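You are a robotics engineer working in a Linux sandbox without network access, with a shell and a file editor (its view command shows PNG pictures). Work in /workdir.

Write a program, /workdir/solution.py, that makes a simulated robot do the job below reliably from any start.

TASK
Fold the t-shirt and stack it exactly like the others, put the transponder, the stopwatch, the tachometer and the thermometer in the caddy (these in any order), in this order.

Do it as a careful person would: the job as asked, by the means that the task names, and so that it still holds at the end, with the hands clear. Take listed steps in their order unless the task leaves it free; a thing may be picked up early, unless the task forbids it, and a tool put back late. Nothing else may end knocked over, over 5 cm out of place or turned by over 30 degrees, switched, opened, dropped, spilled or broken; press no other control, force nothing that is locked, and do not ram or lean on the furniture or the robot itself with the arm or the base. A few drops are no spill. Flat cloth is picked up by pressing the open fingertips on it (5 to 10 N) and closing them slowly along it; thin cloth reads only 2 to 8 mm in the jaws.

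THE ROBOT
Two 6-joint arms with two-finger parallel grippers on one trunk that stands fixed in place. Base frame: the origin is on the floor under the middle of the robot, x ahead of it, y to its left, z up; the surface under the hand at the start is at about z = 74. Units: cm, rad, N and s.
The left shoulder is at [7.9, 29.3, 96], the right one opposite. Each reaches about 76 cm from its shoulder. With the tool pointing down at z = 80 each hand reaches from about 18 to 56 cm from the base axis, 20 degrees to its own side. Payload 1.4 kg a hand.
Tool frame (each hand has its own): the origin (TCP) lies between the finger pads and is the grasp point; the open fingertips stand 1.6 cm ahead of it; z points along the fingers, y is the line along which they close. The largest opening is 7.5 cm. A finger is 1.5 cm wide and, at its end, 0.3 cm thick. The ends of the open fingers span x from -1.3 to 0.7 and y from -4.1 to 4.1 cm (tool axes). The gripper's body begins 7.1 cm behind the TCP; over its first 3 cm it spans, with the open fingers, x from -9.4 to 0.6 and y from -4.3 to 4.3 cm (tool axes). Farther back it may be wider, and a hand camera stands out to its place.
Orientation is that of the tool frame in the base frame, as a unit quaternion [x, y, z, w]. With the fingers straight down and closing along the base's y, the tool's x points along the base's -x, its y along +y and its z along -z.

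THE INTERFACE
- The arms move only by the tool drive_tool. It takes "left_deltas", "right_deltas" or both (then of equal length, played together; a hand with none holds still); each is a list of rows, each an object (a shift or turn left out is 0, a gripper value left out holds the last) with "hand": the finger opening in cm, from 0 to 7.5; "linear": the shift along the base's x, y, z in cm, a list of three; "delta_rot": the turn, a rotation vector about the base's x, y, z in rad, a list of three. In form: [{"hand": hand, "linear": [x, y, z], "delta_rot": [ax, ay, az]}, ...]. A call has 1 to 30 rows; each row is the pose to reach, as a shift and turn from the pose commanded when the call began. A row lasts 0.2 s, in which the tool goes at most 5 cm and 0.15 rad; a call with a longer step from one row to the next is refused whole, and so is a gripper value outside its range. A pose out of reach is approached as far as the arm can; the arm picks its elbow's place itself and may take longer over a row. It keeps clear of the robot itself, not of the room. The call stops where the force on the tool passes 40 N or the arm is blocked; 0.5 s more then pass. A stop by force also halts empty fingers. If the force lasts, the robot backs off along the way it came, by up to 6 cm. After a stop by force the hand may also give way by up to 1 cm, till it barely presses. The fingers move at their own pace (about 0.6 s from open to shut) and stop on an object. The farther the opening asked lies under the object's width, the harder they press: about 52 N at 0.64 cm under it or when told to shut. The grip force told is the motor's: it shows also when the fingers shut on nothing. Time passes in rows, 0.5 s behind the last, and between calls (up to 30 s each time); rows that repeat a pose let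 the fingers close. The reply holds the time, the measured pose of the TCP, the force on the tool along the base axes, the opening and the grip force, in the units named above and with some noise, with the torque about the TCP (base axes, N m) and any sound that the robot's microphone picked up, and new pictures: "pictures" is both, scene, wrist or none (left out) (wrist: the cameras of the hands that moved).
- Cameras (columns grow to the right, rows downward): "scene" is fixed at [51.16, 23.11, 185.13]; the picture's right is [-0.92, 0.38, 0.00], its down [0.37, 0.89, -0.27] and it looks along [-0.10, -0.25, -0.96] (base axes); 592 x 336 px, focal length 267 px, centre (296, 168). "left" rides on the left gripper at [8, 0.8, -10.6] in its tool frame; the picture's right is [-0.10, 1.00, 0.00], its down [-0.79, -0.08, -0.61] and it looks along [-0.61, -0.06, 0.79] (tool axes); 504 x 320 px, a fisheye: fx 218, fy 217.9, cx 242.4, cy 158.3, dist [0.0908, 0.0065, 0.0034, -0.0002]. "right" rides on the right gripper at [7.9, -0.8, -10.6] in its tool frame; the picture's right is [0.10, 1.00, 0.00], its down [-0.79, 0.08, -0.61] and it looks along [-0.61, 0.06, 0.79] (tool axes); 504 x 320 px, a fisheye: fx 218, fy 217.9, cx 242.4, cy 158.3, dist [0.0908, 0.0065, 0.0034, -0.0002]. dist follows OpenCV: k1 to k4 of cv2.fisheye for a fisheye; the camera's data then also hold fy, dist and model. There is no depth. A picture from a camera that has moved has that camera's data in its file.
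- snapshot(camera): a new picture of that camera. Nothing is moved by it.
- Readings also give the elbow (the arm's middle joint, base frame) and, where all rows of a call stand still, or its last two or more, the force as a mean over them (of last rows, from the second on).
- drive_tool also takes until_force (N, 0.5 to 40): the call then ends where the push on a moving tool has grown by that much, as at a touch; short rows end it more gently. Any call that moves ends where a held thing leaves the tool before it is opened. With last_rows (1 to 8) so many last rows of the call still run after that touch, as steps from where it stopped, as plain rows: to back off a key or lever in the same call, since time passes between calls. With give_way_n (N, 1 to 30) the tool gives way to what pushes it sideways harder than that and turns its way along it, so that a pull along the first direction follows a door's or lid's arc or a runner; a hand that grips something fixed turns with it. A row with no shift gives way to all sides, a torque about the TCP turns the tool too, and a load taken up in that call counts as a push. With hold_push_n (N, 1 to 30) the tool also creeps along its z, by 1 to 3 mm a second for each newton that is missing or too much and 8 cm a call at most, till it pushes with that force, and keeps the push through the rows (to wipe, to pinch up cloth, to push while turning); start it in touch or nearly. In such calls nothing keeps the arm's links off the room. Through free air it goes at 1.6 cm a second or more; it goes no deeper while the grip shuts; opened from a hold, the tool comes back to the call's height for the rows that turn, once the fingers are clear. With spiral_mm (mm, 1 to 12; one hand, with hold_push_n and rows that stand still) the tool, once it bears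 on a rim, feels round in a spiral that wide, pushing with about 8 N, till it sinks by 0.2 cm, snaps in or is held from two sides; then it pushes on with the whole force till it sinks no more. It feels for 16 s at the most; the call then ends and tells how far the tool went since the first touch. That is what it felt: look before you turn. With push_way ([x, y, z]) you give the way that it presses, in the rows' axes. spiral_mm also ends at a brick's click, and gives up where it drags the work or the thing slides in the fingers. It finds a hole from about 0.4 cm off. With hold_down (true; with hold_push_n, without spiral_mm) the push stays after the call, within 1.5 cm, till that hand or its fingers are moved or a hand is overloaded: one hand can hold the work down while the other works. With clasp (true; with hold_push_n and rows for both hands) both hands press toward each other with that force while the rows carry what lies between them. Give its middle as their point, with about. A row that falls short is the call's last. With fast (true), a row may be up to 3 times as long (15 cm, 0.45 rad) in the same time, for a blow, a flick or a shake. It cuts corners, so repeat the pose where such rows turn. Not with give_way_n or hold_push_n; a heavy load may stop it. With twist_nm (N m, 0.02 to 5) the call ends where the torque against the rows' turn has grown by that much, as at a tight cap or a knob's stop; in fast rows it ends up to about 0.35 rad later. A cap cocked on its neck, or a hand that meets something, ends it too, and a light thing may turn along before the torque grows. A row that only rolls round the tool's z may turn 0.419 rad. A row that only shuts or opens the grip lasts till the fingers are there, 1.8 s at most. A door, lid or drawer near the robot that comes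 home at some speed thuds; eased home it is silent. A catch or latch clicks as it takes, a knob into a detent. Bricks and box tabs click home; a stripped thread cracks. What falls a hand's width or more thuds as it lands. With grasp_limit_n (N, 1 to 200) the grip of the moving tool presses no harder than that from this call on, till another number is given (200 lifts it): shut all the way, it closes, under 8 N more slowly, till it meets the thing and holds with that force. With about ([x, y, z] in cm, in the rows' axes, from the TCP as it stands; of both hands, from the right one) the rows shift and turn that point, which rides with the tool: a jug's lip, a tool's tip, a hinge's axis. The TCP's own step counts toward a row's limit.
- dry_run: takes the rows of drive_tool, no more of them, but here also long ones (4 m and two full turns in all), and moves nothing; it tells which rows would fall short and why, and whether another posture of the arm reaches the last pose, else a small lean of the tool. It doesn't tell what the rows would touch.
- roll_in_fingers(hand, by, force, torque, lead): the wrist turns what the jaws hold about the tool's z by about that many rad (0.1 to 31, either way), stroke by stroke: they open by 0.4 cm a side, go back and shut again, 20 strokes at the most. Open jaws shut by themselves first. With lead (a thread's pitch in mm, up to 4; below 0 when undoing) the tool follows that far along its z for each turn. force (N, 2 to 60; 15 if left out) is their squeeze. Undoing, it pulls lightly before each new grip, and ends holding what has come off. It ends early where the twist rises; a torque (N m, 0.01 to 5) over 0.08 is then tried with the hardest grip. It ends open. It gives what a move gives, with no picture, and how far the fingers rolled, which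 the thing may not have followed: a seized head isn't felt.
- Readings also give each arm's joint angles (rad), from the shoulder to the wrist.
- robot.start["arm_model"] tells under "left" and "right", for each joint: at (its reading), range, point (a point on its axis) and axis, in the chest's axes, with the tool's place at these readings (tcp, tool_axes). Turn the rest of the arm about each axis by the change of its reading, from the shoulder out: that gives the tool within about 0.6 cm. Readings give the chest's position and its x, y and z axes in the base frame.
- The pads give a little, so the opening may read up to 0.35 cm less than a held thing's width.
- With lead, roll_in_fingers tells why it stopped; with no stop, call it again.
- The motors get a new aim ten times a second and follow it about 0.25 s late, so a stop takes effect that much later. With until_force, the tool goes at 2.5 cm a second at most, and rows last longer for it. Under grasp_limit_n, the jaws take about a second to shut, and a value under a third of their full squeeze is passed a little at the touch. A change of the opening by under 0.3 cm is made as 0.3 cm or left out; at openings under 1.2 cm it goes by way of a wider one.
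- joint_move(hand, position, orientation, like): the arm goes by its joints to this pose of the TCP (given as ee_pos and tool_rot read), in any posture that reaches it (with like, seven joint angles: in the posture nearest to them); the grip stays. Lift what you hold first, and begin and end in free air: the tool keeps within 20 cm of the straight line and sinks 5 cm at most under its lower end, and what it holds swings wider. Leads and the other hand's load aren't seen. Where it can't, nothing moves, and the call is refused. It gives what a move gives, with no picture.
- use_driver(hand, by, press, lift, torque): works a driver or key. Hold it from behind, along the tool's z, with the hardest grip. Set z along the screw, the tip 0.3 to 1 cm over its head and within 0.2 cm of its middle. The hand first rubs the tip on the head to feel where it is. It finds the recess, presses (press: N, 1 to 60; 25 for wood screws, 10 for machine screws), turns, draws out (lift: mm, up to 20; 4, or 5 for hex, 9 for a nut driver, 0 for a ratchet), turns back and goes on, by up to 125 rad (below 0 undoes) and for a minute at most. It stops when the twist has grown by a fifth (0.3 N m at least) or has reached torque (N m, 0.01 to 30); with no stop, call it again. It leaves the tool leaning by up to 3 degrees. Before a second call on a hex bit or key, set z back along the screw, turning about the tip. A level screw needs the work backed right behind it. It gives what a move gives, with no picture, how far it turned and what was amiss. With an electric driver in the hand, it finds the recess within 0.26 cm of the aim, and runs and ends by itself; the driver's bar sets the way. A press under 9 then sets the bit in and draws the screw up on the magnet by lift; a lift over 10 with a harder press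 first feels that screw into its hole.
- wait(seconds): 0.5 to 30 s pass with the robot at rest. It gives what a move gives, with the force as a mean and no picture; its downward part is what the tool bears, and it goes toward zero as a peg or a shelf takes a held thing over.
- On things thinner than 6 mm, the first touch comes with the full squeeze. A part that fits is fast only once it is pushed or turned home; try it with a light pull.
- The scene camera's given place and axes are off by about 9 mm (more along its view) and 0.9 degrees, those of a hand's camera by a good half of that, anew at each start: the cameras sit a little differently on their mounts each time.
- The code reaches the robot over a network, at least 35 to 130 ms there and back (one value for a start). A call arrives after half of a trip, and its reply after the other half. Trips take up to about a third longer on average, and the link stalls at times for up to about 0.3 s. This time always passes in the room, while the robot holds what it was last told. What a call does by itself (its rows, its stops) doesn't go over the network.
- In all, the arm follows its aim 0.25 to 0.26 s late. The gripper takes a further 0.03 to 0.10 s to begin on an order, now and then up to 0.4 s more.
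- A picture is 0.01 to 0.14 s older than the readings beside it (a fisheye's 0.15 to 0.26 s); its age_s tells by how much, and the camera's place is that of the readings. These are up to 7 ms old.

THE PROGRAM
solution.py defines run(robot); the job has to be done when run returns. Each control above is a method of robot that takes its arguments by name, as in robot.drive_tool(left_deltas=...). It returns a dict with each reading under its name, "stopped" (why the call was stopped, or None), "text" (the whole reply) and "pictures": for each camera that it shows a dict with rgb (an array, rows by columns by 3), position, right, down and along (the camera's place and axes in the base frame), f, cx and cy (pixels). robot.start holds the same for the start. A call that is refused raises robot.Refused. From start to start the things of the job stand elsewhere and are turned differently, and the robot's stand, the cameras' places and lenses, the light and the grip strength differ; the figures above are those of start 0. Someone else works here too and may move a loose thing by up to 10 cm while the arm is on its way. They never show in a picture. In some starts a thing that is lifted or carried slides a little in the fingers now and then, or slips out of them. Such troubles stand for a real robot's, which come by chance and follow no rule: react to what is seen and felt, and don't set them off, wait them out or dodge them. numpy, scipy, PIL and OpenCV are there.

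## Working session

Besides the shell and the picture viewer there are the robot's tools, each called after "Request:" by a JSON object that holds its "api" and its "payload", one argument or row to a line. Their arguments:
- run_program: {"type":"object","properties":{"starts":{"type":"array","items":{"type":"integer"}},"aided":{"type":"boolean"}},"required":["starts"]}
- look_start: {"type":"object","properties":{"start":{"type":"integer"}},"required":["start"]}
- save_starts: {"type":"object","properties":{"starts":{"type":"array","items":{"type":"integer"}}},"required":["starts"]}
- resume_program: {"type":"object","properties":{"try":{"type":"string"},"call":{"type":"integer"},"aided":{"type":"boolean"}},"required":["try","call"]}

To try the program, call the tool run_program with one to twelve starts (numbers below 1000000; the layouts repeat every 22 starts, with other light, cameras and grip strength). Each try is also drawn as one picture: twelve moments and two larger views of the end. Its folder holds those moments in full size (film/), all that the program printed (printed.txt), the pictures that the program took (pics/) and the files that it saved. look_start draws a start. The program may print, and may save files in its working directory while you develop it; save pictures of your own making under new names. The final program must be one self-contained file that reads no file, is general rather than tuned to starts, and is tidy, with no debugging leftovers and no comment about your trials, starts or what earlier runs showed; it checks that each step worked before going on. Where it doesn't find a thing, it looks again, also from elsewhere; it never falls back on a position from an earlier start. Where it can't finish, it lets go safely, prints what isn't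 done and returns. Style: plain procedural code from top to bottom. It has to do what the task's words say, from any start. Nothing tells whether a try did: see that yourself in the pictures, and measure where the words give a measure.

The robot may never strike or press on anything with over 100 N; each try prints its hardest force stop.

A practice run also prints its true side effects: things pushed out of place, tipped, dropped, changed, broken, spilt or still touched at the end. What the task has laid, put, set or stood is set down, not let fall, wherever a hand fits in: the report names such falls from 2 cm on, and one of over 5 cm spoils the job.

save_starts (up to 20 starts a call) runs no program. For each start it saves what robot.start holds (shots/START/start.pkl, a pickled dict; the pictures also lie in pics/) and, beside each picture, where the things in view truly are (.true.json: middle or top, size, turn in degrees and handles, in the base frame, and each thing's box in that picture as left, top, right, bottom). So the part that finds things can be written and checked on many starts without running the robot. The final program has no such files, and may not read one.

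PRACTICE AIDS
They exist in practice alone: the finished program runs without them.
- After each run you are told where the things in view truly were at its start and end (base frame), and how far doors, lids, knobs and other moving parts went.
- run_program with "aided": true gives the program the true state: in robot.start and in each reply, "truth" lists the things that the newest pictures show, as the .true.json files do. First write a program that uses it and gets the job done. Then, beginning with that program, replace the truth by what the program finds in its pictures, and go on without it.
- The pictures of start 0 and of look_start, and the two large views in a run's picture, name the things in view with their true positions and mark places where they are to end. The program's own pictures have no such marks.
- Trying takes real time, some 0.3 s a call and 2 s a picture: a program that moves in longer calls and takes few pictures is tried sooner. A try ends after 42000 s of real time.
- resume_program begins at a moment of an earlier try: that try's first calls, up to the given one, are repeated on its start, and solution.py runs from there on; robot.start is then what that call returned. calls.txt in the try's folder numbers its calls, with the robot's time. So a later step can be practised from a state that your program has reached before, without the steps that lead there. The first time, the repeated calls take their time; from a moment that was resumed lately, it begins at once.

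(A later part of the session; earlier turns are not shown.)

```bash
cd /workdir && cat src/g_*.py src/h_*.py
```

```text
# ---------------------------------------------------------------- pinching cloth

CLOTH_IN_JAWS = 0.08
NEAREST_X = 20.5
# Kinds of pinch: how far inside the edge one finger presses, the opening, how much lower the other is, and the force.
SHEET = {"bite": 2.8, "gap": 5.2, "dip": 0.3, "force": 6}
HEAP = {"bite": 3.2, "gap": 5.8, "dip": 0.4, "force": 6}
LAYERS = {"bite": 3.8, "gap": 6.5, "dip": 0.9, "force": 7}
PACKET = {"bite": 3.8, "gap": 6.8, "dip": 1.6, "force": 7}


def table_gaps(rig, points):
    """How far points of the table are from the things that stand on it."""
    boxes = [box for name, box in rig["boxes"].items() if name != "plate"]
    return box_gaps(boxes, np.insert(np.asarray(points)[:, :2], 2, TABLE - 9, axis=1))


def edge_spot(rig, mask, target, kind, inward=None):
    """The point a bite inside the cloth's free edge where that is nearest to target, and the way inward there."""
    outline = outline_of(mask)
    crowding = np.maximum(2.2 - table_gaps(rig, outline), 0) + np.maximum(NEAREST_X - 1.5 - outline[:, 0], 0)
    point = outline[(np.linalg.norm(outline - target[:2], axis=1) + 9 * crowding).argmin()]
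    way = unit(PLAN[mask & (np.linalg.norm(PLAN - point, axis=2) < 5)].mean(0) - point)
    return clear_spot(rig, point + kind["bite"] * way, angle_of(way) if inward is None else inward, kind)


def clear_spot(rig, point, inward, kind):
    """The spot with its way inward turned till the outer finger comes down clear of other things."""
    point, angles = at_height(point, TOUCH_LEVEL), inward + 0.2 * np.arange(-7, 8)
    outer = np.array([point - kind["gap"] * level(angle) for angle in angles])
    crowding = np.maximum(2.2 - table_gaps(rig, outer), 0) + np.maximum(NEAREST_X - 3 - outer[:, 0], 0)
    return point, angles[(np.abs(angles - inward) + 2 * crowding).argmin()]


def held(point, yaw, travel=0.0, lead=0.0):
    """A wish for fingertips at the point, with the hand leaning ahead of them along the direction of travel."""
    return np.asarray(point, float), tool_axes(yaw, lead, travel + np.pi)


def plan_pinch(rig, spots, kind, turns=None):
    """Axes for pinching each hand's spot that leave its wrist room for the turn to come, and their cost."""
    def wishes(side):
        (point, inward), spin = spots[side], turns[side] if turns else 0
        for roll in wrapped(inward + np.array([0.5, -0.5]) * np.pi - bearing(side, point)):
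            wish = held(point - 1.5 * level(inward), roll + bearing(side, point), inward,
                        -kind["dip"] / kind["gap"])
            yield wish, (max(abs(roll) - 1.7, 0) ** 2 + 0.5 * max(abs(roll + spin) - 1.7, 0) ** 2 + 0.03 * roll ** 2
                         + failed_before(rig, (point, wish[1])))

    best = (None, np.inf)
    for choice in sorted(itertools.product(*map(wishes, spots)), key=lambda choice: sum(c[1] for c in choice)):
        strain = sum(c[1] for c in choice)
        if strain + 0.15 < best[1]:
            poses, cost = arranged(rig, {s: c[0] for s, c in zip(spots, choice)}, even=7)
            best = min(best, ({s: poses[s][1] for s in spots}, strain + cost), key=lambda plan: plan[1])
    return best


def holding(rig):
    return [s for s in SIDES if s in rig["shut on cloth"] and opening(rig, s) > CLOTH_IN_JAWS]


def let_go(rig, ways):
    """Opens the fingers, strokes the edge that they held along each hand's way, and takes them up."""
    rig["shut on cloth"] -= set(ways)
    ends = {}
    for s, way in ways.items():
        tip = true_tip(rig, s)
        end = np.maximum(tip + way + 2 * UP, [min(tip[0], NEAREST_X), -np.inf, 0])
        ends[s] = end + max(3.5 - box_gaps(rig["boxes"].values(), [end])[0], 0) * UP
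    path = [{s: (ends[s], rig["aim"][s][1]) for s in ways},
            {s: (np.maximum(ends[s] + 8 * UP, [NEAREST_X + 1, -np.inf, 0]), rig["aim"][s][1]) for s in ways}]
    drive(rig, stage(hands={s: 3.5 for s in ways}), *way_through(rig, path, (2.2, 4.5)))


def pinch(rig, spots, plan, kind):
    """Presses one fingertip on each spot and draws the other toward it from outside. True if all hands hold cloth."""
    def at(height, width, force=0.0):
        poses = {}
        for s in sides:
            (point, inward), closing = spots[s], plan[s][:, 1] * np.sign(plan[s][:, 1] @ level(spots[s][1]))
            point = (point + deeper * level(inward) - closing * [1, 1, 0] * width / 2
                     + (height + abs(closing[2]) * width / 2) * UP)
            poses[s] = aimed(rig, s, within_reach(s, *tip_pose(point, plan[s])), force)
        return poses, {s: width for s in sides}

    note("PINCH", {s: (spots[s][0][:2], round(spots[s][1], 2), plan[s][:, 2].round(2).tolist(), round(yaw_of(plan[s]), 2)) for s in spots})
    sides, gap, deeper = list(spots), kind["gap"], 0
    approach = free_way(rig, *at(11, gap))
    for deeper in (0, 1.3):
        force = kind["force"] + 1.5 * deeper
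        if not (drive(rig, *approach, stage(*at(3, gap), step=2.1), stage(*at(0, gap), step=1.1),
                      stage(*at(0, gap, force), step=2))
                and all(true_tip(rig, s)[2] < spots[s][0][2] + 2.3 + kind["dip"] / 2 for s in sides)
                and drive(rig, *[stage(*at(0, width, force)) for width in np.linspace(gap, 0, int(gap / 1.2) + 1)[1:]],
                          stage(hands={s: 0 for s in sides}))):
            break
        rig["shut on cloth"] |= set(sides)
        sides, approach = [s for s in spots if s not in holding(rig)], []
        if not sides:
            return True
    rig["failed grips"] += [(spots[s][0], plan[s]) for s in sides]
    let_go(rig, {s: -3 * level(spots[s][1]) for s in spots})
    return False


def put_down(rig):
    """After a slip or a stop: lowers into the free space whatever the hands still hold up, and lets go."""
    sides = [s for s in holding(rig) if true_tip(rig, s)[2] > TABLE + 12]
    if len(sides) == 1:
        let_go(rig, {OTHER[sides[0]]: 0})
        drive(rig, stage({OTHER[sides[0]]: parked(rig, OTHER[sides[0]])}))
    if sides:
        across = {s: rig["middle"] + 10 * SIGN[s] * (len(sides) - 1) for s in sides}
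        glide(rig, [{s: held([x, across[s], z], bearing(s, [x, across[s]])) for s in sides}
                    for x, z in ((52, max(true_tip(rig, sides[0])[2], TABLE + 30)), (32, TABLE + 5))], 4.8)
    let_go(rig, dict.fromkeys(sides or SIDES, 0))


# ---------------------------------------------------------------- spreading the shirt

HANG_Z = 135.0
CHEST_X = 44.5
# Where the flat shirt is gripped, and an outside point that lies nearest to that place.
HEM_GRIP = np.array([[13.9, 2.0], [23.0, -7.0]])
SLEEVE_GRIP = np.array([[21.0, 36.2], [25.0, 42.5]])
CUFF_GRIP = np.array([[22.5, 35.2], [26.5, 41.5]])


def watch_pose(rig, side):
    return pose_at(side, [33, rig["middle"] + 23 * SIGN[side], 98], -0.7 * SIGN[side], 0.9)


def hanging_length(picture, top):
    """How far the cloth in a hand's picture hangs down below the point top."""
    mask = morph(colour_mask(cv2.blur(balanced(picture), (3, 3)), "cloth"), cv2.MORPH_OPEN, 1)
    eye, forward, lengths = picture["position"], unit((top - picture["position"]) * [1, 1, 0]), [25]
    for patch in patches(mask, 60):
        d = rays(picture, pixels_of(patch))
        points = eye + d * ((top - eye) @ forward / np.maximum(d @ forward, 0.01))[:, None]
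        if np.median(np.linalg.norm(points[:, :2] - top[:2], axis=1)) < 11:
            lengths.append(top[2] - points[:, 2].min())
    return min(max(lengths), 54)


def corners_of(rig, mask):
    """Places where the cloth's edge juts out, and how sharply; far ones count more, as they hung free when it was laid."""
    outline, corners = outline_of(mask), []
    fullness = cv2.filter2D(mask.astype(np.float32), -1, disc(5 / CELL) / disc(5 / CELL).sum())
    score = (0.004 * np.minimum(outline[:, 0], 62) - np.maximum(value_at(fullness, outline), 0.25)
             + 0.01 * np.minimum(np.linalg.norm(outline - PLAN[mask].mean(0), axis=1), 14)
             - 0.1 * np.maximum(4 - table_gaps(rig, outline), 0))
    for point, _ in rig["failed grips"][-6:]:
        score[np.linalg.norm(outline - point[:2], axis=1) < 6] -= 0.15
    for _ in range(6):
        corners.append((outline[score.argmax()], score.max()))
        score[np.linalg.norm(outline - corners[-1][0], axis=1) < 7] -= 1
    return corners


def pick_up_corner(rig, mask):
    """One hand takes a corner of the heap. Gives that hand, or None."""
    for corner, _ in corners_of(rig, mask):
        spot = edge_spot(rig, mask, corner, HEAP)
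        plans = {s: plan_pinch(rig, {s: spot}, HEAP) for s in SIDES}
        side = min(SIDES, key=lambda s: plans[s][1])
        if plans[side][1] < 2:
            break
    return side if pinch(rig, {side: spot}, plans[side][0], HEAP) else None


def take_far_end(rig, holder):
    """The holder hangs the shirt up and trails its end over the table, where the other hand takes it.

    Gives the length of cloth between the hands, or None."""
    taker = OTHER[holder]
    top, away = np.array([47, rig["middle"] + 7 * SIGN[taker], HANG_Z]), np.array([0, SIGN[holder], 0])
    rising = at_height((rig["aim"][holder][0] * 2 + top) / 3, max(rig["aim"][holder][0][2], TABLE + 26))
    drive(rig, stage({holder: pose_at(holder, rising), taker: parked(rig, taker)}),
          stage({holder: pose_at(holder, top), taker: watch_pose(rig, taker)}, {taker: 7}, hold=2))
    if holding(rig) != [holder]:
        return None
    length = hanging_length(take_picture(rig, taker), fingertip(measured(rig, holder)))
    note("LENGTH", round(length, 1), brief())
    end = at_height(top + 30 * away, TABLE + max(length - 19, 8))
    drive(rig, stage({holder: pose_at(holder, at_height(top + away, TABLE + length + 2))}),
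          stage({holder: pose_at(holder, end, -0.8 * SIGN[holder])}, step=4))
    mask = shirt_mask(rig, take_picture(rig, "scene"))[0]
    if mask is None or holding(rig) != [holder]:
        return None
    spots = {taker: edge_spot(rig, mask, end - 200 * away, HEAP)}
    return length - 2.5 if pinch(rig, spots, plan_pinch(rig, spots, HEAP)[0], HEAP) else None


def lay_out(ends, drops, travel, yaws, final_yaws):
    """The path on which the hanging shirt is trailed onto the table, till the fingertips are at their ends."""
    path, spare = [], min(15, 53 - max(drops.values()))
    for share, back, up, lead in ((1, 12, spare, 0), (1, 9, spare - 4, 0), (1, 2.5, 1, 0), (0.5, 0.5, 0, 0.2),
                                  (0, 5, 5.5, 0.45), (0, 0, 2.2, 0.6)):
        path.append({})
        for s in SIDES:
            point = at_height(ends[s], TABLE + share * drops[s] + up) - (share * drops[s] + back) * level(travel)
            point[0] = np.clip(point[0], NEAREST_X, 67 + back / 3)
            path[-1][s] = held(point, yaws[s] if share else final_yaws[s], travel, lead)
    return path


def open_up(rig, holder):
    """From a hold in one hand: takes the shirt by two far ends, pulls it open and lays it down."""
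    for last in (False, False, True):
        span = take_far_end(rig, holder)
        if span is None:
            return put_down(rig)
        taker = OTHER[holder]
        lifted = {taker: held([47, rig["middle"] + (span - 25) * SIGN[taker], TABLE + 32], -SIGN[taker]),
                  holder: held([47, rig["middle"] + 21 * SIGN[holder], TABLE + 32], -SIGN[holder])}
        if span > 43 or last:
            break
        glide(rig, [lifted], 4.8)
        let_go(rig, {holder: [0, 6 * SIGN[holder], 0]})
        holder = taker
    yaws = {s: -1.2 * SIGN[s] for s in SIDES}
    paths = [lay_out({s: [27, rig["middle"] + SIGN[s] * width / 2] for s in SIDES}, dict.fromkeys(SIDES, 24),
                     np.pi, yaws, yaws) for width in (span, min(span, 43))]
    if glide(rig, [lifted] + paths[0][1:4] + paths[1][4:], 4.4):
        return let_go(rig, dict.fromkeys(SIDES, 5 * level(np.pi)))
    return put_down(rig)


def awkwardness(rig, frame):
    """How badly a flat shirt lies that lies sideways: too close to other things, askew, or too near the robot."""
    points = placed(frame, SHIRT_RIM[0][::3])
    return ((np.maximum(2 - table_gaps(rig, points), 0) ** 2).sum() / 4 + 40 * np.sin(frame[2]) ** 2
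            + max(abs(placed(frame, [0, 36])[0] - CHEST_X) - 1.5, 0) ** 2)


def best_place(rig, facing):
    """The frame, about this angle, in which the flat shirt lies best."""
    frames = [np.append([CHEST_X, rig["middle"] + y] - placed([0, 0, angle], [0, 36]) * [1, 0.65], angle)
              for y in np.arange(-9, 9.1, 0.75) for angle in facing + np.arange(-0.24, 0.25, 0.06)]
    return min(frames, key=lambda frame: awkwardness(rig, frame))


def relay(rig, options):
    """Takes the shirt at two spots, hangs it up and lays it down again, in the best of these ways. True if it did.

    A way is its cost, each hand's spot, end and length of hanging cloth, the direction of travel, and if it turns over."""
    best = (np.inf,)
    for cost, spots, ends, *rest in sorted(options, key=lambda option: option[0])[:8]:
        twist = wrapped(angle_of(ends["left"] - ends["right"]) - angle_of(spots["left"][0] - spots["right"][0]))
        cost += 0.2 * twist ** 2 + 9 * max(abs(twist) - 2.1, 0)
        if cost < min(best[0], 9):
            plan, strain = plan_pinch(rig, spots, SHEET, dict.fromkeys(SIDES, twist))
            note("SIDE option", round(cost, 2), "twist", round(twist, 2), "travel", round(rest[1], 2), "plan", round(strain, 2))
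            if strain < 3.5 and cost + strain < best[0]:
                best = (cost + strain, plan, twist, spots, ends, *rest)
    if len(best) == 1:
        return False
    _, plan, twist, spots, ends, drops, travel, over = best
    line = ends["left"] - ends["right"]
    excess = np.clip(np.linalg.norm(line) - np.linalg.norm(spots["left"][0] - spots["right"][0]) - 1, 0, 3) + 0.7
    ends = {s: ends[s] - SIGN[s] * excess / 2 * unit(line) for s in SIDES}
    note("RELAY", ends, {s: round(d, 1) for s, d in drops.items()}, over)
    if pinch(rig, spots, plan, SHEET):
        slack = {s: (yaw_of(plan[s]) + twist - travel) % np.pi - np.pi / 2 for s in SIDES}
        yaws = {s: yaw_of(plan[s]) + twist - slack[s] for s in SIDES}
        path = lay_out(ends, drops, travel, yaws, {s: yaws[s] + slack[s] * (1 - 2 * over) for s in SIDES})
        start, top = (np.mean([points[s][0] for s in SIDES], 0) for points in (spots, path[0]))
        lift = []
        for share, height in ((0.02, 0.15), (0.3, 0.5), (0.75, 0.95)):
            arms = {s: (1 - height) * turn(share * twist * UP) @ (spots[s][0] - start)
                    + height * turn((share - 1) * twist * UP) @ (path[0][s][0] - top) for s in SIDES}
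            lift.append({s: held(start + [share, share, height] * (top - start) + arms[s],
                                 yaw_of(plan[s]) + share * (twist - slack[s])) for s in SIDES})
        if glide(rig, lift + path, (4, 4.8, 4.8, 3, 3.5, 4.4, 4.4, 4, 2)):
            let_go(rig, dict.fromkeys(SIDES, 5.5 * level(travel)))
        else:
            put_down(rig)
        rig["last held"] = ([] if over else rig["last held"]) + 2 * list(ends.values())
    return True


def grip_on(rig, mask, frame, grip, side):
    """The spot for a grip on one side of the shirt, its place on the flat shirt, and the doubt that it lies cleanly."""
    place, target = grip * [side, 1]
    part = np.linalg.norm(SHIRT_RIM[0] - place, axis=1) < 12
    local, weight = refined([a[part] for a in SHIRT_RIM], rim(outline_of(mask)), frame, (3, 2, 1.5, 1, 1))
    spot = edge_spot(rig, mask, placed(local if weight.mean() > 0.7 else frame, target), SHEET)
    clean = weight.mean() - 0.04 * np.linalg.norm(spot[0][:2] - placed(frame, place))
    return (spot, place + np.clip(seen_from(local if clean > 0.68 else frame, spot[0]) - place, -5, 5),
            np.clip((0.8 - clean) / 0.25, 0, 4))


def lay_by_edge(rig, mask, frame, face_up):
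    """Takes two neighbouring corners of the shirt and lays it nearer to lying face down with its collar to the right."""
    def add(cost, left, right, goal, mirror, drop):
        grips = dict(zip(SIDES, (left, right)))
        places = {s: grips[s][1] * [mirror, 1] for s in SIDES}
        options.append((cost, {s: grips[s][0] for s in SIDES}, {s: placed(goal, places[s]) for s in SIDES},
                        {s: drop(*places[s]) for s in SIDES}, np.pi + wrapped(4 * goal[2]) / 4, mirror < 0))

    hems, sleeves = ({side: grip_on(rig, mask, frame, grip, side) for side in (1, -1)} for grip in (HEM_GRIP, SLEEVE_GRIP))
    note("CLEAN", {side: (round(hems[side][2], 1), round(sleeves[side][2], 1)) for side in (1, -1)})
    options, lost = [], {side: 2 * max(hems[side][2] - 1.5, 0) for side in (1, -1)}
    for side in (1, -1):
        hem, sleeve, doubt = hems[side], sleeves[side], hems[side][2] + 0.2 * sleeves[side][2]
        again = 0.15 * sum(np.linalg.norm(hem[0][0][:2] - last) < 7 for last in rig["last held"])
        add((1 + 0.4 * doubt if face_up == (side > 0) else min(2 * doubt, 1.6 + 0.4 * doubt)) + lost[side] + again,
            hem, sleeve, rig["places"][1], side, lambda u, v: 16.5 + abs(u))
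        add(5 + 0.4 * doubt + lost[side] + again, sleeve, hem, rig["places"][0], -side, lambda u, v: 16.5 + abs(u))
        add(3 + 0.4 * (hems[1][2] + hems[-1][2]) + sum(lost.values()), hems[-side], hem,
            np.array([22.5, rig["middle"], -np.pi / 2]), side, lambda u, v: 45 - v)
        add(3.6 + 0.5 * (sleeves[1][2] + sleeves[-1][2]), sleeve, sleeves[-side],
            np.array([64, rig["middle"], np.pi / 2]), side, lambda u, v: v)
    return relay(rig, options)


def lay_by_corners(rig, mask):
    """Takes two corners of the half open shirt that may be the ends of one of its sides, and lays it down by them."""
    options = []
    for (a, sharp_a), (b, sharp_b) in itertools.combinations(corners_of(rig, mask), 2):
        spots = dict(zip(SIDES, (edge_spot(rig, mask, point, SHEET) for point in sorted((a, b), key=lambda p: -p[1]))))
        span = np.linalg.norm(spots["left"][0] - spots["right"][0])
        if 24 < span < 42:
            ends = {s: np.array([26, rig["middle"] + SIGN[s] * span / 2]) for s in SIDES}
            options.append((2 - 10 * (sharp_a + sharp_b) + 0.08 * abs(span - 34), spots, ends,
                            dict.fromkeys(SIDES, 34), np.pi, False))
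    return relay(rig, options)


def lies_flat(rig, mask, frame):
    """Whether the body and the shoulders lie spread, and where they can be folded."""
    body = covered(placed(frame, np.column_stack([np.clip(SHIRT[:, 0], -14, 14), SHIRT[:, 1]])))
    whole = covered(placed(frame, SHIRT))
    missing = [area_of(morph(part, cv2.MORPH_ERODE, 1.3 / CELL) & ~mask) for part in (body, whole)]
    note("FLAT missing", missing, "outside", area_of(mask & ~morph(whole, cv2.MORPH_DILATE, 1.5 / CELL)), "awkward", round(awkwardness(rig, frame), 1))
    return (missing[0] < 10 and missing[1] < 70 and area_of(mask & ~morph(whole, cv2.MORPH_DILATE, 1.5 / CELL)) < 25
            and np.cos(frame[2]) < 0 and awkwardness(rig, frame) < awkwardness(rig, rig["places"][1]) + 20
            and max(grip_on(rig, mask, frame, HEM_GRIP, side)[2] for side in (1, -1)) < 0.6)


def spread_shirt(rig):
    """Works on the shirt till it lies flat and face down. Gives its mask and frame."""
    rig["places"], rig["last held"], guessed = [best_place(rig, facing) for facing in (0, np.pi)], [], False
    note("PLACES", [(p.round(2).tolist(), round(awkwardness(rig, p), 1)) for p in rig["places"]])
    for _ in range(16):
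        mask, white = look_at_shirt(rig)
        frame, agreement = match_shirt(mask)
        face_up = area_of(white & (np.linalg.norm(PLAN - placed(frame, PRINT_MIDDLE), axis=2) < 9)) > 8
        note_match(frame, agreement, mask, white, face_up)
        if not face_up and lies_flat(rig, mask, frame):
            return mask, frame
        if (agreement.mean() > 0.3 and area_of(mask) > 920 or area_of(mask) > 1200) and lay_by_edge(rig, mask, frame, face_up):
            continue
        guessed = area_of(mask) > 650 and not guessed and lay_by_corners(rig, mask)
        if not guessed and (holder := pick_up_corner(rig, mask)):
            open_up(rig, holder)
    raise GivenUp("the shirt could not be spread flat")
```

```bash
cd /workdir && cat src/i_*.py src/k_*.py
```

```text
# ---------------------------------------------------------------- folding the shirt

HEM_HALF, SHOULDER_HALF = 8.5, 11.0
STRIP_HALF = np.array([[HEM_HALF + 0.4, 0], [10.6, 24], [SHOULDER_HALF, 44.6], NECK_SIDE, [2, 45.6]])
STRIP = np.vstack([STRIP_HALF, STRIP_HALF[::-1] * [-1, 1]])
NEAR, FAR = 1, -1


def fold_over(rig, spots, ends, kind, landing):
    """Pinches the spots and carries them over on arcs to their ends. True if nothing slipped."""
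    def mirrored(yaw):
        return -2 * ((yaw - travel) % np.pi - np.pi / 2)

    ways = {s: at_height(ends[s], TOUCH_LEVEL) - spots[s][0] for s in spots}
    travel = angle_of(sum(ways.values()))
    plan, cost = plan_pinch(rig, spots, kind, {s: mirrored(spots[s][1] + np.pi / 2) for s in spots})
    note("FOLD", {s: w[:2] for s, w in ways.items()}, "cost", round(cost, 2))
    if cost > 5 or not pinch(rig, spots, plan, kind):
        return False
    path = [{s: held(spots[s][0] + (1 - np.cos(np.pi * t)) / 2 * way
                     + (0.41 * np.sin(np.pi * t) * np.linalg.norm(way) + landing * np.sqrt(t)) * UP,
                     yaw_of(plan[s]) + t * mirrored(yaw_of(plan[s])), travel, 0.8 * t) for s, way in ways.items()}
            for t in np.linspace(0, 1, 7)[1:]]
    done = glide(rig, path, (3, 4, 4, 4, 4, 2.5))
    note("LANDED", {s: true_tip(rig, s) - path[-1][s][0] for s in spots})
    let_go(rig, dict.fromkeys(spots, 5.5 * level(travel) - UP))
    return done


def trued(mask, frame, shape):
    """The frame of this shape refitted so that it runs from the middle of the hem to the middle of the neck."""
    model, edge, ends = rim(shape), rim(outline_of(mask)), []
    for v, part in ((0, model[0][:, 1] < 14), (NECK_SIDE[1], model[0][:, 1] > 38)):
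        ends.append(placed(refined([a[part] for a in model], edge, frame, (2, 1.5, 1, 1))[0], [0, v]))
    return frame_between(*ends)


def frame_between(foot, neck):
    """The frame of a shirt with its neck there and its middle line through foot."""
    angle = angle_of(neck - foot) - np.pi / 2
    return np.append(neck - placed([0, 0, angle], [0, NECK_SIDE[1]]), angle)


def fold_side(rig, mask, frame, side):
    """Folds onto the back as much of one side, at the hem and at the sleeve, as still lies outside its crease."""
    travel, spots, ends = frame[2] + np.pi * (side > 0), {}, {}
    (hem, _), place, _ = grip_on(rig, mask, frame, HEM_GRIP, side)
    (sleeve, _), _, _ = grip_on(rig, mask, frame, CUFF_GRIP, side)
    reach = half_width(mask, frame, side)
    if reach[:3].max() > HEM_HALF + 3:
        spots["left"] = clear_spot(rig, hem + 0.5 * level(travel - 0.8 * side), travel, SHEET)
        flap = min(side * place[0], side * seen_from(frame, hem)[0] + 1) - HEM_HALF
        ends["left"] = spots["left"][0] + max(2 * flap - 1.4, 5) * level(travel)
    if reach[3:].max() > SHOULDER_HALF + 2:
        spots["right"] = clear_spot(rig, sleeve, travel + 0.6 * side, SHEET)
        flap = side * seen_from(frame, sleeve)[0] - SHOULDER_HALF
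        ends["right"] = sleeve + max(1.8 * flap + 0.6, 4) * level(travel) + level(frame[2] + np.pi / 2)
    return fold_over(rig, spots, ends, SHEET, 1.8 + 0.3 * side)


def half_width(mask, frame, side):
    """How far the cloth reaches to one side of the frame's middle line, in bands from the hem to the shoulders."""
    u, v = seen_from(frame, outline_of(mask)).T
    return np.array([np.max(side * u[np.abs(v - band) < 3], initial=0) for band in (4, 10, 16, 22, 28, 34, 40)])


def fold_sides(rig, mask, frame):
    """Folds both sides in. Gives the mask of the strip, or None if a side has not come to lie on the back."""
    for side in (FAR, NEAR):
        for attempt in range(4):
            reach = half_width(mask, frame, side)
            note("HALF", side, reach)
            if reach[:3].max() <= HEM_HALF + 3 and reach[3:].max() <= SHOULDER_HALF + 2:
                break
            if attempt == 3:
                return None
            fold_side(rig, mask, frame, side)
            mask = look_at_shirt(rig, 1.5)[0]
    return mask


def fold_hem(rig, mask, frame):
    """Takes the strip by its two corners at the hem and folds it up onto the shoulders."""
    spots, ends = {}, {}
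    for s, side in (("right", NEAR), ("left", FAR)):
        points = seen_from(frame, outline_of(mask)) * [side, -1]
        tip = points[points.sum(1).argmax()]
        corner = points[np.linalg.norm(points - tip, axis=1) < 5].max(0)
        corner -= (corner.sum() - tip.sum()) / 2 + LAYERS["bite"] / np.sqrt(2)
        u, v = side * max(corner[0], 5.5), -corner[1]
        spots[s] = clear_spot(rig, placed(frame, [u, v]), frame[2] + angle_of([-side, 1]), LAYERS)
        ends[s] = placed(frame, [u + 0.4 * side, 45.3 - v])
    return fold_over(rig, spots, ends, LAYERS, 2.8)


def fold_packet(rig, mask, frame):
    """Folds the flat shirt into a packet. Gives its mask and frame, or None if it has not come out right."""
    frame = trued(mask, frame, SHIRT)
    mask = fold_sides(rig, mask, frame)
    if mask is None:
        return None
    frame = trued(mask, frame, STRIP)
    for _ in range(3):
        fold_hem(rig, mask, frame)
        mask = look_at_shirt(rig, 2)[0]
        width, length = np.ptp(np.percentile(seen_from(frame, outline_of(mask)), [4, 96], axis=0), axis=0)
        note("PACKET", round(width, 1), round(length, 1))
        if length < 42:
            break
    return (mask, frame) if 18.5 < width < 25 and 20 < length < 26 else None


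# ---------------------------------------------------------------- stacking the shirt

PILE_EDGES = np.array([12.2, 10.75])


def stack_packet(rig, mask, frame):
    """Takes the packet at its crease, lets it hang, and trails it onto the pile with its front up. True if it did."""
    pile, outline = np.array(rig["boxes"]["pile"]), outline_of(mask)
    u, v = seen_from(frame, outline).T
    frame = frame_between(*placed(frame, [[np.percentile(u[v < v.min() + 9], [4, 96]).mean(), 24], [0, NECK_SIDE[1]]]))
    u, v = seen_from(frame, outline).T
    crease = {s: np.min(v[np.abs(u - GRIP_HALF * SIGN[s]) < 1.5], initial=40) for s in SIDES}
    line = np.mean(list(crease.values()))
    spots = {s: clear_spot(rig, placed(frame, [GRIP_HALF * SIGN[s], crease[s] + PACKET["bite"] * np.cos(SKEW)]),
                           frame[2] + np.pi / 2 + SKEW * SIGN[s], PACKET) for s in SIDES}
    length, twist = np.percentile(v, 98) - line, wrapped(pile[2] + np.pi / 2 - frame[2])
    plan, cost = plan_pinch(rig, spots, PACKET, {s: twist - bearing(s, pile) + bearing(s, spots[s][0]) for s in SIDES})
    note("STACK length", round(length, 1), "width", np.percentile(u, [8, 92]), "cost", round(cost, 2), crease)
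    if cost > 5 or not (pinch(rig, spots, plan, PACKET) or pinch(rig, spots, plan, PACKET)):
        return False
    across = {s: seen_from(frame, true_tip(rig, s))[0] + 0.3 * SIGN[s] for s in SIDES}
    leans = {s: np.arcsin(plan[s][:, 2] @ level(frame[2])) for s in SIDES}
    yaws = {s: frame[2] + np.pi * np.round((yaw_of(plan[s]) - frame[2]) / np.pi) for s in SIDES}

    def both(middle, z, share, lying, lead=0.0):
        heading = frame[2] + share * twist
        return {s: (at_height(placed([*middle, heading], [across[s], lying * (crease[s] - line)]),
                              z - (1 - abs(lying)) * (crease[s] - line)),
                    turn(lead * level(heading)) @ tool_axes(yaws[s] + share * twist, leans[s], heading)) for s in SIDES}

    def over_pile(x, height, lying):
        return both(np.maximum(placed(pile, [x, 0]), [19.5, -np.inf]), PILE_TOP + height, 1, lying, 0.6 * lying)

    high, start, end = PILE_TOP + length + 2, PILE_EDGES[0] + 1.7, 1.7 - length / 2
    above = placed(frame, [0, line + 0.45 * length])
    beside = np.array([min(above[0], pile[0] + 8), max(above[1] - 4, pile[1] + 24)])
    carry = [both(placed(frame, [0, line + 4]), TABLE + 8, 0, 0.7, 0.2), both(above, high - 4, 0, 0),
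             both((above + beside) / 2, high, 0.4, 0), both(beside, high, 0.8, 0), over_pile(8, length + 2, 0),
             over_pile(start, length + 0.5, 0)]
    lay = [over_pile(start, length - 3, 0), over_pile(start - 7, length - 6.5, -0.2), over_pile(end + 7, 8, -0.7),
           over_pile(end + 2, 4.5, -1), over_pile(end, 2.2, -1)]
    if not (glide(rig, carry, (3, 3.5, 3.5, 3.5, 3, 2)) and peek(rig) and glide(rig, lay, (1.5, 2, 2.5, 2, 1.2))):
        put_down(rig)
        return False
    note("LANDED", {s: true_tip(rig, s) - lay[-1][s][0] for s in spots}, across)
    peek(rig)
    let_go(rig, {s: 3 * level(pile[2] + angle_of([-1, SIGN[s]])) + UP for s in SIDES})
    return True


def lies_neatly(rig):
    """Whether nothing juts out beyond the pile, and the top shirt shows its print where the others do."""
    pile, pictures, juts = np.array(rig["boxes"]["pile"]), [], []
    for side in (1, -1):
        above = at_height(placed(pile, [-2, side * PILE_EDGES[1]]), PILE_TOP + 23)
        withdraw(rig, {"left": parked(rig, "left"), "right": pose_at("right", above, pile[2], 0.1)}, {"right": 7.5})
        pictures.append(take_picture(rig, "right"))
    for picture, way in zip(pictures + [take_picture(rig, "scene")], np.array([[0, 1], [0, -1], [1, 0]])):
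        cloth = colour_mask(plan_view(picture, PILE_TOP), "cloth") & covered(placed(pile, CORNERS * (PILE_EDGES + 7)))
        for patch in patches(morph(cloth, cv2.MORPH_OPEN, 2))[:1]:
            juts.append((seen_from(pile, outline_of(patch)) @ way).max() - PILE_EDGES @ np.abs(way))
    prints = [find_mark(picture, "print", pile) for picture in pictures]
    note("JUTS", np.array(juts))
    if any(outline is None for outline in prints):
        return False
    eyes = [picture["position"] for picture in pictures]
    lines = [mark_place("print", outline) - eye for outline, eye in zip(prints, eyes)]
    middle = eyes[0] + np.linalg.lstsq(np.column_stack([lines[0], -lines[1]]), eyes[1] - eyes[0])[0][0] * lines[0]
    off = seen_from(pile, middle) + [4.3, 0]
    note("PRINT", off, round(middle[2] - PILE_TOP, 1))
    return max(juts, default=9) < 2 and abs(off[0]) < 3 and abs(off[1]) < 2 and middle[2] > PILE_TOP + 1


def take_off_pile(rig):
    """The right hand lifts the shirt off the pile again, and it is opened on the table. True if it got hold of it."""
    pile = np.array(rig["boxes"]["pile"])
    for place in ([6, -4], [0, 0], [0, 6], [-3, -6], [7, 5]):
        spots = {"right": (at_height(placed(pile, place), PILE_TOP + 0.6), pile[2] + np.pi / 2)}
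        if pinch(rig, spots, plan_pinch(rig, spots, SHEET)[0], SHEET):
            drive(rig, stage({"right": pose_at("right", at_height(placed(pile, [6, 3]), PILE_TOP + 44))}, step=4))
            open_up(rig, "right")
            return True
    return False


def fold_shirt(rig):
    """Folds and stacks the shirt, and begins anew where that has not come out neatly."""
    for attempts_left in range(4, -1, -1):
        packet = fold_packet(rig, *spread_shirt(rig))
        if packet and stack_packet(rig, *packet):
            neat = lies_neatly(rig)
            final_look(rig, neat)
            if neat:
                return
            if attempts_left and not take_off_pile(rig):
                break
    raise GivenUp("the shirt is not neatly folded on the pile")

# ---------------------------------------------------------------- the instruments

HALF_SIZE = {"tachometer": (3.2, 1.7), "transponder": (1.7, 1.3), "thermometer": (3.3, 1.4), "stopwatch": (2.6, 2.4)}
SLOTS = {"transponder": (3.6, -4.1), "thermometer": (3.2, 2.0), "stopwatch": (-2.6, -3.6), "tachometer": (-3.2, 2.8)}
CARRY_HEIGHT = 4.6


def locate_instruments(rig, picture):
    """Updates the boxes of the instruments that the picture shows whole, and gives their names."""
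    outlines = {name: find_mark(picture, name) for name in SLOTS}
    outlines = {name: outline for name, outline in outlines.items() if outline is not None}
    for name, outline in outlines.items():
        _, _, angle, length, width, top = box_round(outline, TABLE + 2)
        if name == "stopwatch":
            display = morph(covered(outline), cv2.MORPH_ERODE, 3) & ~colour_mask(plan_view(picture, TABLE + 1), name)
            for patch in patches(display, 20)[:1]:
                angle, width, length = box_round(PLAN[patch], top)[2:5]
        rig["boxes"][name] = (*hull_centre(outline), angle + np.pi / 2 * (width > length), *HALF_SIZE[name], top)
    return set(outlines)


def look_at_instruments(rig):
    """Finds the instruments and the caddy from above, or else with the left hand's camera. Gives the names seen."""
    overview(rig)
    picture = take_picture(rig, "scene")
    rig["boxes"]["caddy"] = caddy = find_caddy(picture) or rig["boxes"]["caddy"]
    seen = locate_instruments(rig, picture)
    for x, y, z in ((caddy[0] - 4, -3, 22), (38, -6, 24), (50, -9, 20), (46, 3, 18), (40, -30, 26)):
        if len(seen) < len(SLOTS):
            drive(rig, *free_way(rig, {"left": pose_at("left", [x, caddy[1] + y, TABLE + z])}, {"left": 7.5}, 2))
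            seen |= locate_instruments(rig, take_picture(rig, "left"))
    note_items(rig, seen)
    return seen


def boxes_beside(rig, name):
    """All that an instrument and the fingers on it have to keep clear of, with the caddy as its four walls."""
    caddy = np.array(rig["boxes"]["caddy"])
    walls = [(*placed(caddy, 7.8 * level(angle)[:2]), caddy[2] + angle, 0.2, 8, CADDY_TOP)
             for angle in np.pi / 2 * np.arange(4)]
    return [box for other, box in rig["boxes"].items() if other not in (name, "caddy")] + walls


def hand_corners(pose, gap):
    """The two fingertips and the corners of the gripper's body at this opening."""
    half = [(-0.3, gap / 2 + 0.35, 1.6), (0, gap / 2 + 2.7, -6.4), (-8, gap / 2 + 2.7, -6.4), (-9.4, 4.3, -7.1),
            (-9.4, 4.3, -10.1)]
    return pose[0] + np.array([(x, sign * y, z) for x, y, z in half for sign in (1, -1)]) @ pose[1].T


def plan_grip(rig, name):
    """How to grip an instrument: the fingertips' point, the tool's axes, their tilt aside, and the opening; or None."""
    box, others, best = rig["boxes"][name], boxes_beside(rig, name), (np.inf, None)
    for tilt, spare, quarter, skew, lean in itertools.product((0, 0.17, -0.17, 0.3, -0.3), (2.6, 1.5), range(4),
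                                                              0.18 * np.arange(-4, 5), 0.12 * np.arange(-2, 7)):
        width = 2 * box[4 - quarter % 2]
        gap = min(width / np.cos(skew) + abs(skew) + spare, 7.5)
        cost = ((1 if name == "stopwatch" else 4) * skew ** 2 + 2 * (lean - 0.05) ** 2 - 2 * min(lean, 0) + 18 * tilt ** 2
                + 0.1 * width + 2 * max(width - 4.8, 0) + 0.6 * (2.6 - spare))
        axes = tool_axes(box[2] + quarter * np.pi / 2 + skew, lean) @ turn([tilt, 0, 0])
        point = at_height(box, TOUCH_LEVEL + abs(tilt) * width / 2) + 1.5 * axes[2, 1] * axes[:, 1] * [1, 1, 0]
        pose = tip_pose(point, axes)
        q, margin = joints_for("left", *pose)
        if margin > 0.1 and cost < best[0]:
            corners = np.vstack([hand_corners(pose, gap), hand_corners(pose, width)[:2]])
            cost += (0.03 * q[5] ** 2 + 3 * max(0.75 - q[2], 0) + failed_before(rig, pose)
                     + 3 * (np.maximum(1.2 - box_gaps(others, corners), 0) ** 2).sum()
                     + 9 * max(0.6 - box_gaps([rig["boxes"]["bound"]], corners).min(), 0)
                     + 2 * (np.maximum(0.8 - room_gaps(others, arm_balls("left", pose)), 0) ** 2).sum())
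            best = min(best, (cost, (point, axes, tilt, gap)), key=lambda option: option[0])
    return best[1]


def left_at(rig, point, axes, height=0.0, force=0.0):
    return {"left": aimed(rig, "left", within_reach("left", *tip_pose(point + height * UP, axes)), force)}


def touch_down(rig, point, axes):
    """Lowers the left fingertips lightly onto the point from just above it. False if they meet something else."""
    point = point + np.clip(point - true_tip(rig, "left"), -1, 1) * [0.6, 0.6, 0]
    return (drive(rig, stage(left_at(rig, point, axes, 0.2), step=0.9), stage(left_at(rig, point, axes, 0, 2), hold=1))
            and true_tip(rig, "left")[2] < point[2] + 1)


def open_and_rise(rig, gap):
    point, axes = true_tip(rig, "left"), rig["aim"]["left"][1]
    drive(rig, stage(hands={"left": min(gap, 7.5)}, hold=1), stage(shifted(rig, ["left"], 4.5 * UP), step=1.5),
          stage(left_at(rig, point + max(30 - point[0], 0) * level(0), axes, 14)), grasp_limit_n=200)


def take_instrument(rig, name):
    """The left hand looks closely at an instrument, grips it and lifts it. Gives axes that hold it level, or None."""
    seen = False
    for distance in (9, 13, 9):
        plan = plan_grip(rig, name)
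        if plan is None:
            return None
        point, axes, _, gap = plan
        above = point - distance * axes[:, 2]
        above[1] -= max(2.5 - box_gaps([rig["boxes"]["bound"]], hand_corners(tip_pose(above, axes), 7.5)).min(), 0)
        drive(rig, *free_way(rig, left_at(rig, above, axes), {"left": 7.5}))
        seen = name in locate_instruments(rig, take_picture(rig, "left"))
        if seen and np.linalg.norm(point[:2] - rig["boxes"][name][:2]) < 2.5:
            break
    point, axes, tilt, gap = plan_grip(rig, name) or plan
    note_items(rig, [name], "GRIP", seen, axes[:, 2].round(2).tolist(), round(wrapped(yaw_of(axes) - rig["boxes"][name][2]), 2), tilt)
    if not seen and not failed_before(rig, tip_pose(point, axes)):
        rig["failed grips"].append(tip_pose(point, axes))
        return None
    if (drive(rig, stage(hands={"left": gap}), stage(left_at(rig, point, axes, 4), step=2, hold=1))
            and touch_down(rig, point, axes) and drive(rig, stage(hands={"left": 0}, hold=1), grasp_limit_n=30)
            and 1.2 < opening(rig, "left") < gap - 0.7
            and drive(rig, stage(left_at(rig, at_height(point, TOUCH_LEVEL), axes, CARRY_HEIGHT), step=1.7))):
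        return axes @ turn([-tilt, 0, 0])
    rig["failed grips"].append(tip_pose(point, axes))
    open_and_rise(rig, gap)
    return None


def set_down(rig, axes, point, yaw):
    """Carries the instrument low to this point and lowers it there, or just beside it. False if there is no room."""
    start, caddy, axes = true_tip(rig, "left"), rig["boxes"]["caddy"], turn((yaw - yaw_of(axes)) * UP) @ axes
    inward, height = unit(at_height(caddy, point[2]) - point), CARRY_HEIGHT
    stages = [stage(shifted(rig, ["left"], [0, min(box_gaps([rig["boxes"]["bound"]], [start])[0] - 11, 0), 0]), step=2)]
    if box_gaps([caddy], [point])[0] < 0:
        height += 0.7
        stages.append(stage(left_at(rig, at_height(point + 12 * unit(start - point), CADDY_TOP + 3.3), axes), step=2.5))
    for place in point + np.outer([0, 1, -0.8], inward):
        if (drive(rig, *stages, stage(left_at(rig, place, axes, height), step=2.5, hold=1))
                and touch_down(rig, place, axes) or opening(rig, "left") < 1.2):
            note("SET", point, true_tip(rig, "left"))
            return True
        stages = []
    return False


def set_aside(rig, name, axes):
    spot = free_spot(rig, name)[0]
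    set_down(rig, axes, at_height(spot, TOUCH_LEVEL), spot[2])
    open_and_rise(rig, opening(rig, "left") + 2)


def free_spot(rig, name):
    """The place for an instrument, within easy reach and out of the shirt's way, with most room round it."""
    others, room = boxes_beside(rig, name), rim(CORNERS * (np.array(HALF_SIZE[name]) + [0.5, 2]))[0]
    frames = [np.array([x, y, bearing("left", (x, y))]) for x in np.arange(rig["boxes"]["caddy"][0] + 12, 63)
              for y in rig["middle"] + np.arange(31, 56)]
    gaps = [min(box_gaps(others, np.insert(placed(frame, room), 2, TABLE, axis=1)).min(),
                box_gaps([rig["boxes"]["bound"]], [at_height(frame, TABLE)])[0] - 6.5) for frame in frames]
    return max(zip(frames, gaps), key=lambda spot: min(spot[1], 2.5)
               - 0.15 * max(np.linalg.norm(spot[0][:2] - ARM_BASE["left"][:2]) - 50, 0)
               - 0.02 * np.linalg.norm(spot[0][:2] - rig["boxes"][name][:2]))


def make_room(rig):
    """Moves aside the instruments that lie where the shirt will be spread."""
    for _ in range(5):
        seen = look_at_instruments(rig)
        edges = {name: placed(np.array(rig["boxes"][name]), CORNERS * HALF_SIZE[name])[:, 1].min() for name in seen}
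        names = [name for name in seen if edges[name] < rig["middle"] + 26.5 and free_spot(rig, name)[1] > 0.5]
        if not names:
            return
        name = min(names, key=edges.get)
        axes = take_instrument(rig, name)
        if axes is not None:
            set_aside(rig, name, axes)


def overhang(rig, name):
    """How far an instrument reaches out over the caddy's floor; below 0 it lies inside."""
    ends = placed(np.array(rig["boxes"][name]), CORNERS * [HALF_SIZE[name][0] + 0.7 * (name == "thermometer"), 0.5])
    return np.abs(seen_from(np.array(rig["boxes"]["caddy"]), ends)).max() - CADDY_HALF[0]


def fill_caddy(rig):
    """Puts the instruments in the caddy; one that is gripped at a slant is first set down nearer and gripped anew."""
    tries, drifts, last = dict.fromkeys(SLOTS, 0), [np.zeros(2)], {}
    while True:
        seen = look_at_instruments(rig)
        drifts += [rig["boxes"][name][:2] - place[:2] for name, place in last.items()
                   if name in seen and np.linalg.norm(rig["boxes"][name][:2] - place[:2]) < 2.5] * 2
        outside = [name for name in SLOTS if name not in seen or overhang(rig, name) > 0.15 * tries[name] - 0.15]
        names, last = [name for name in outside if name in seen and tries[name] < 7], {}
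        if not names:
            break
        name = min(names, key=tries.get)
        tries[name] += 1
        axes, caddy = take_instrument(rig, name), np.array(rig["boxes"]["caddy"])
        if axes is None:
            continue
        slot = at_height(placed(caddy, SLOTS[name]) - np.mean(drifts, 0), TOUCH_LEVEL + 0.4)
        if -0.38 < axes[2, 0] < 0.05 and set_down(rig, axes, slot, caddy[2] + np.pi / 2):
            last = {name: true_tip(rig, "left")}
            open_and_rise(rig, opening(rig, "left") + 1.4)
        else:
            set_aside(rig, name, axes)
    if outside:
        raise GivenUp("not in the caddy: " + ", ".join(outside))
```

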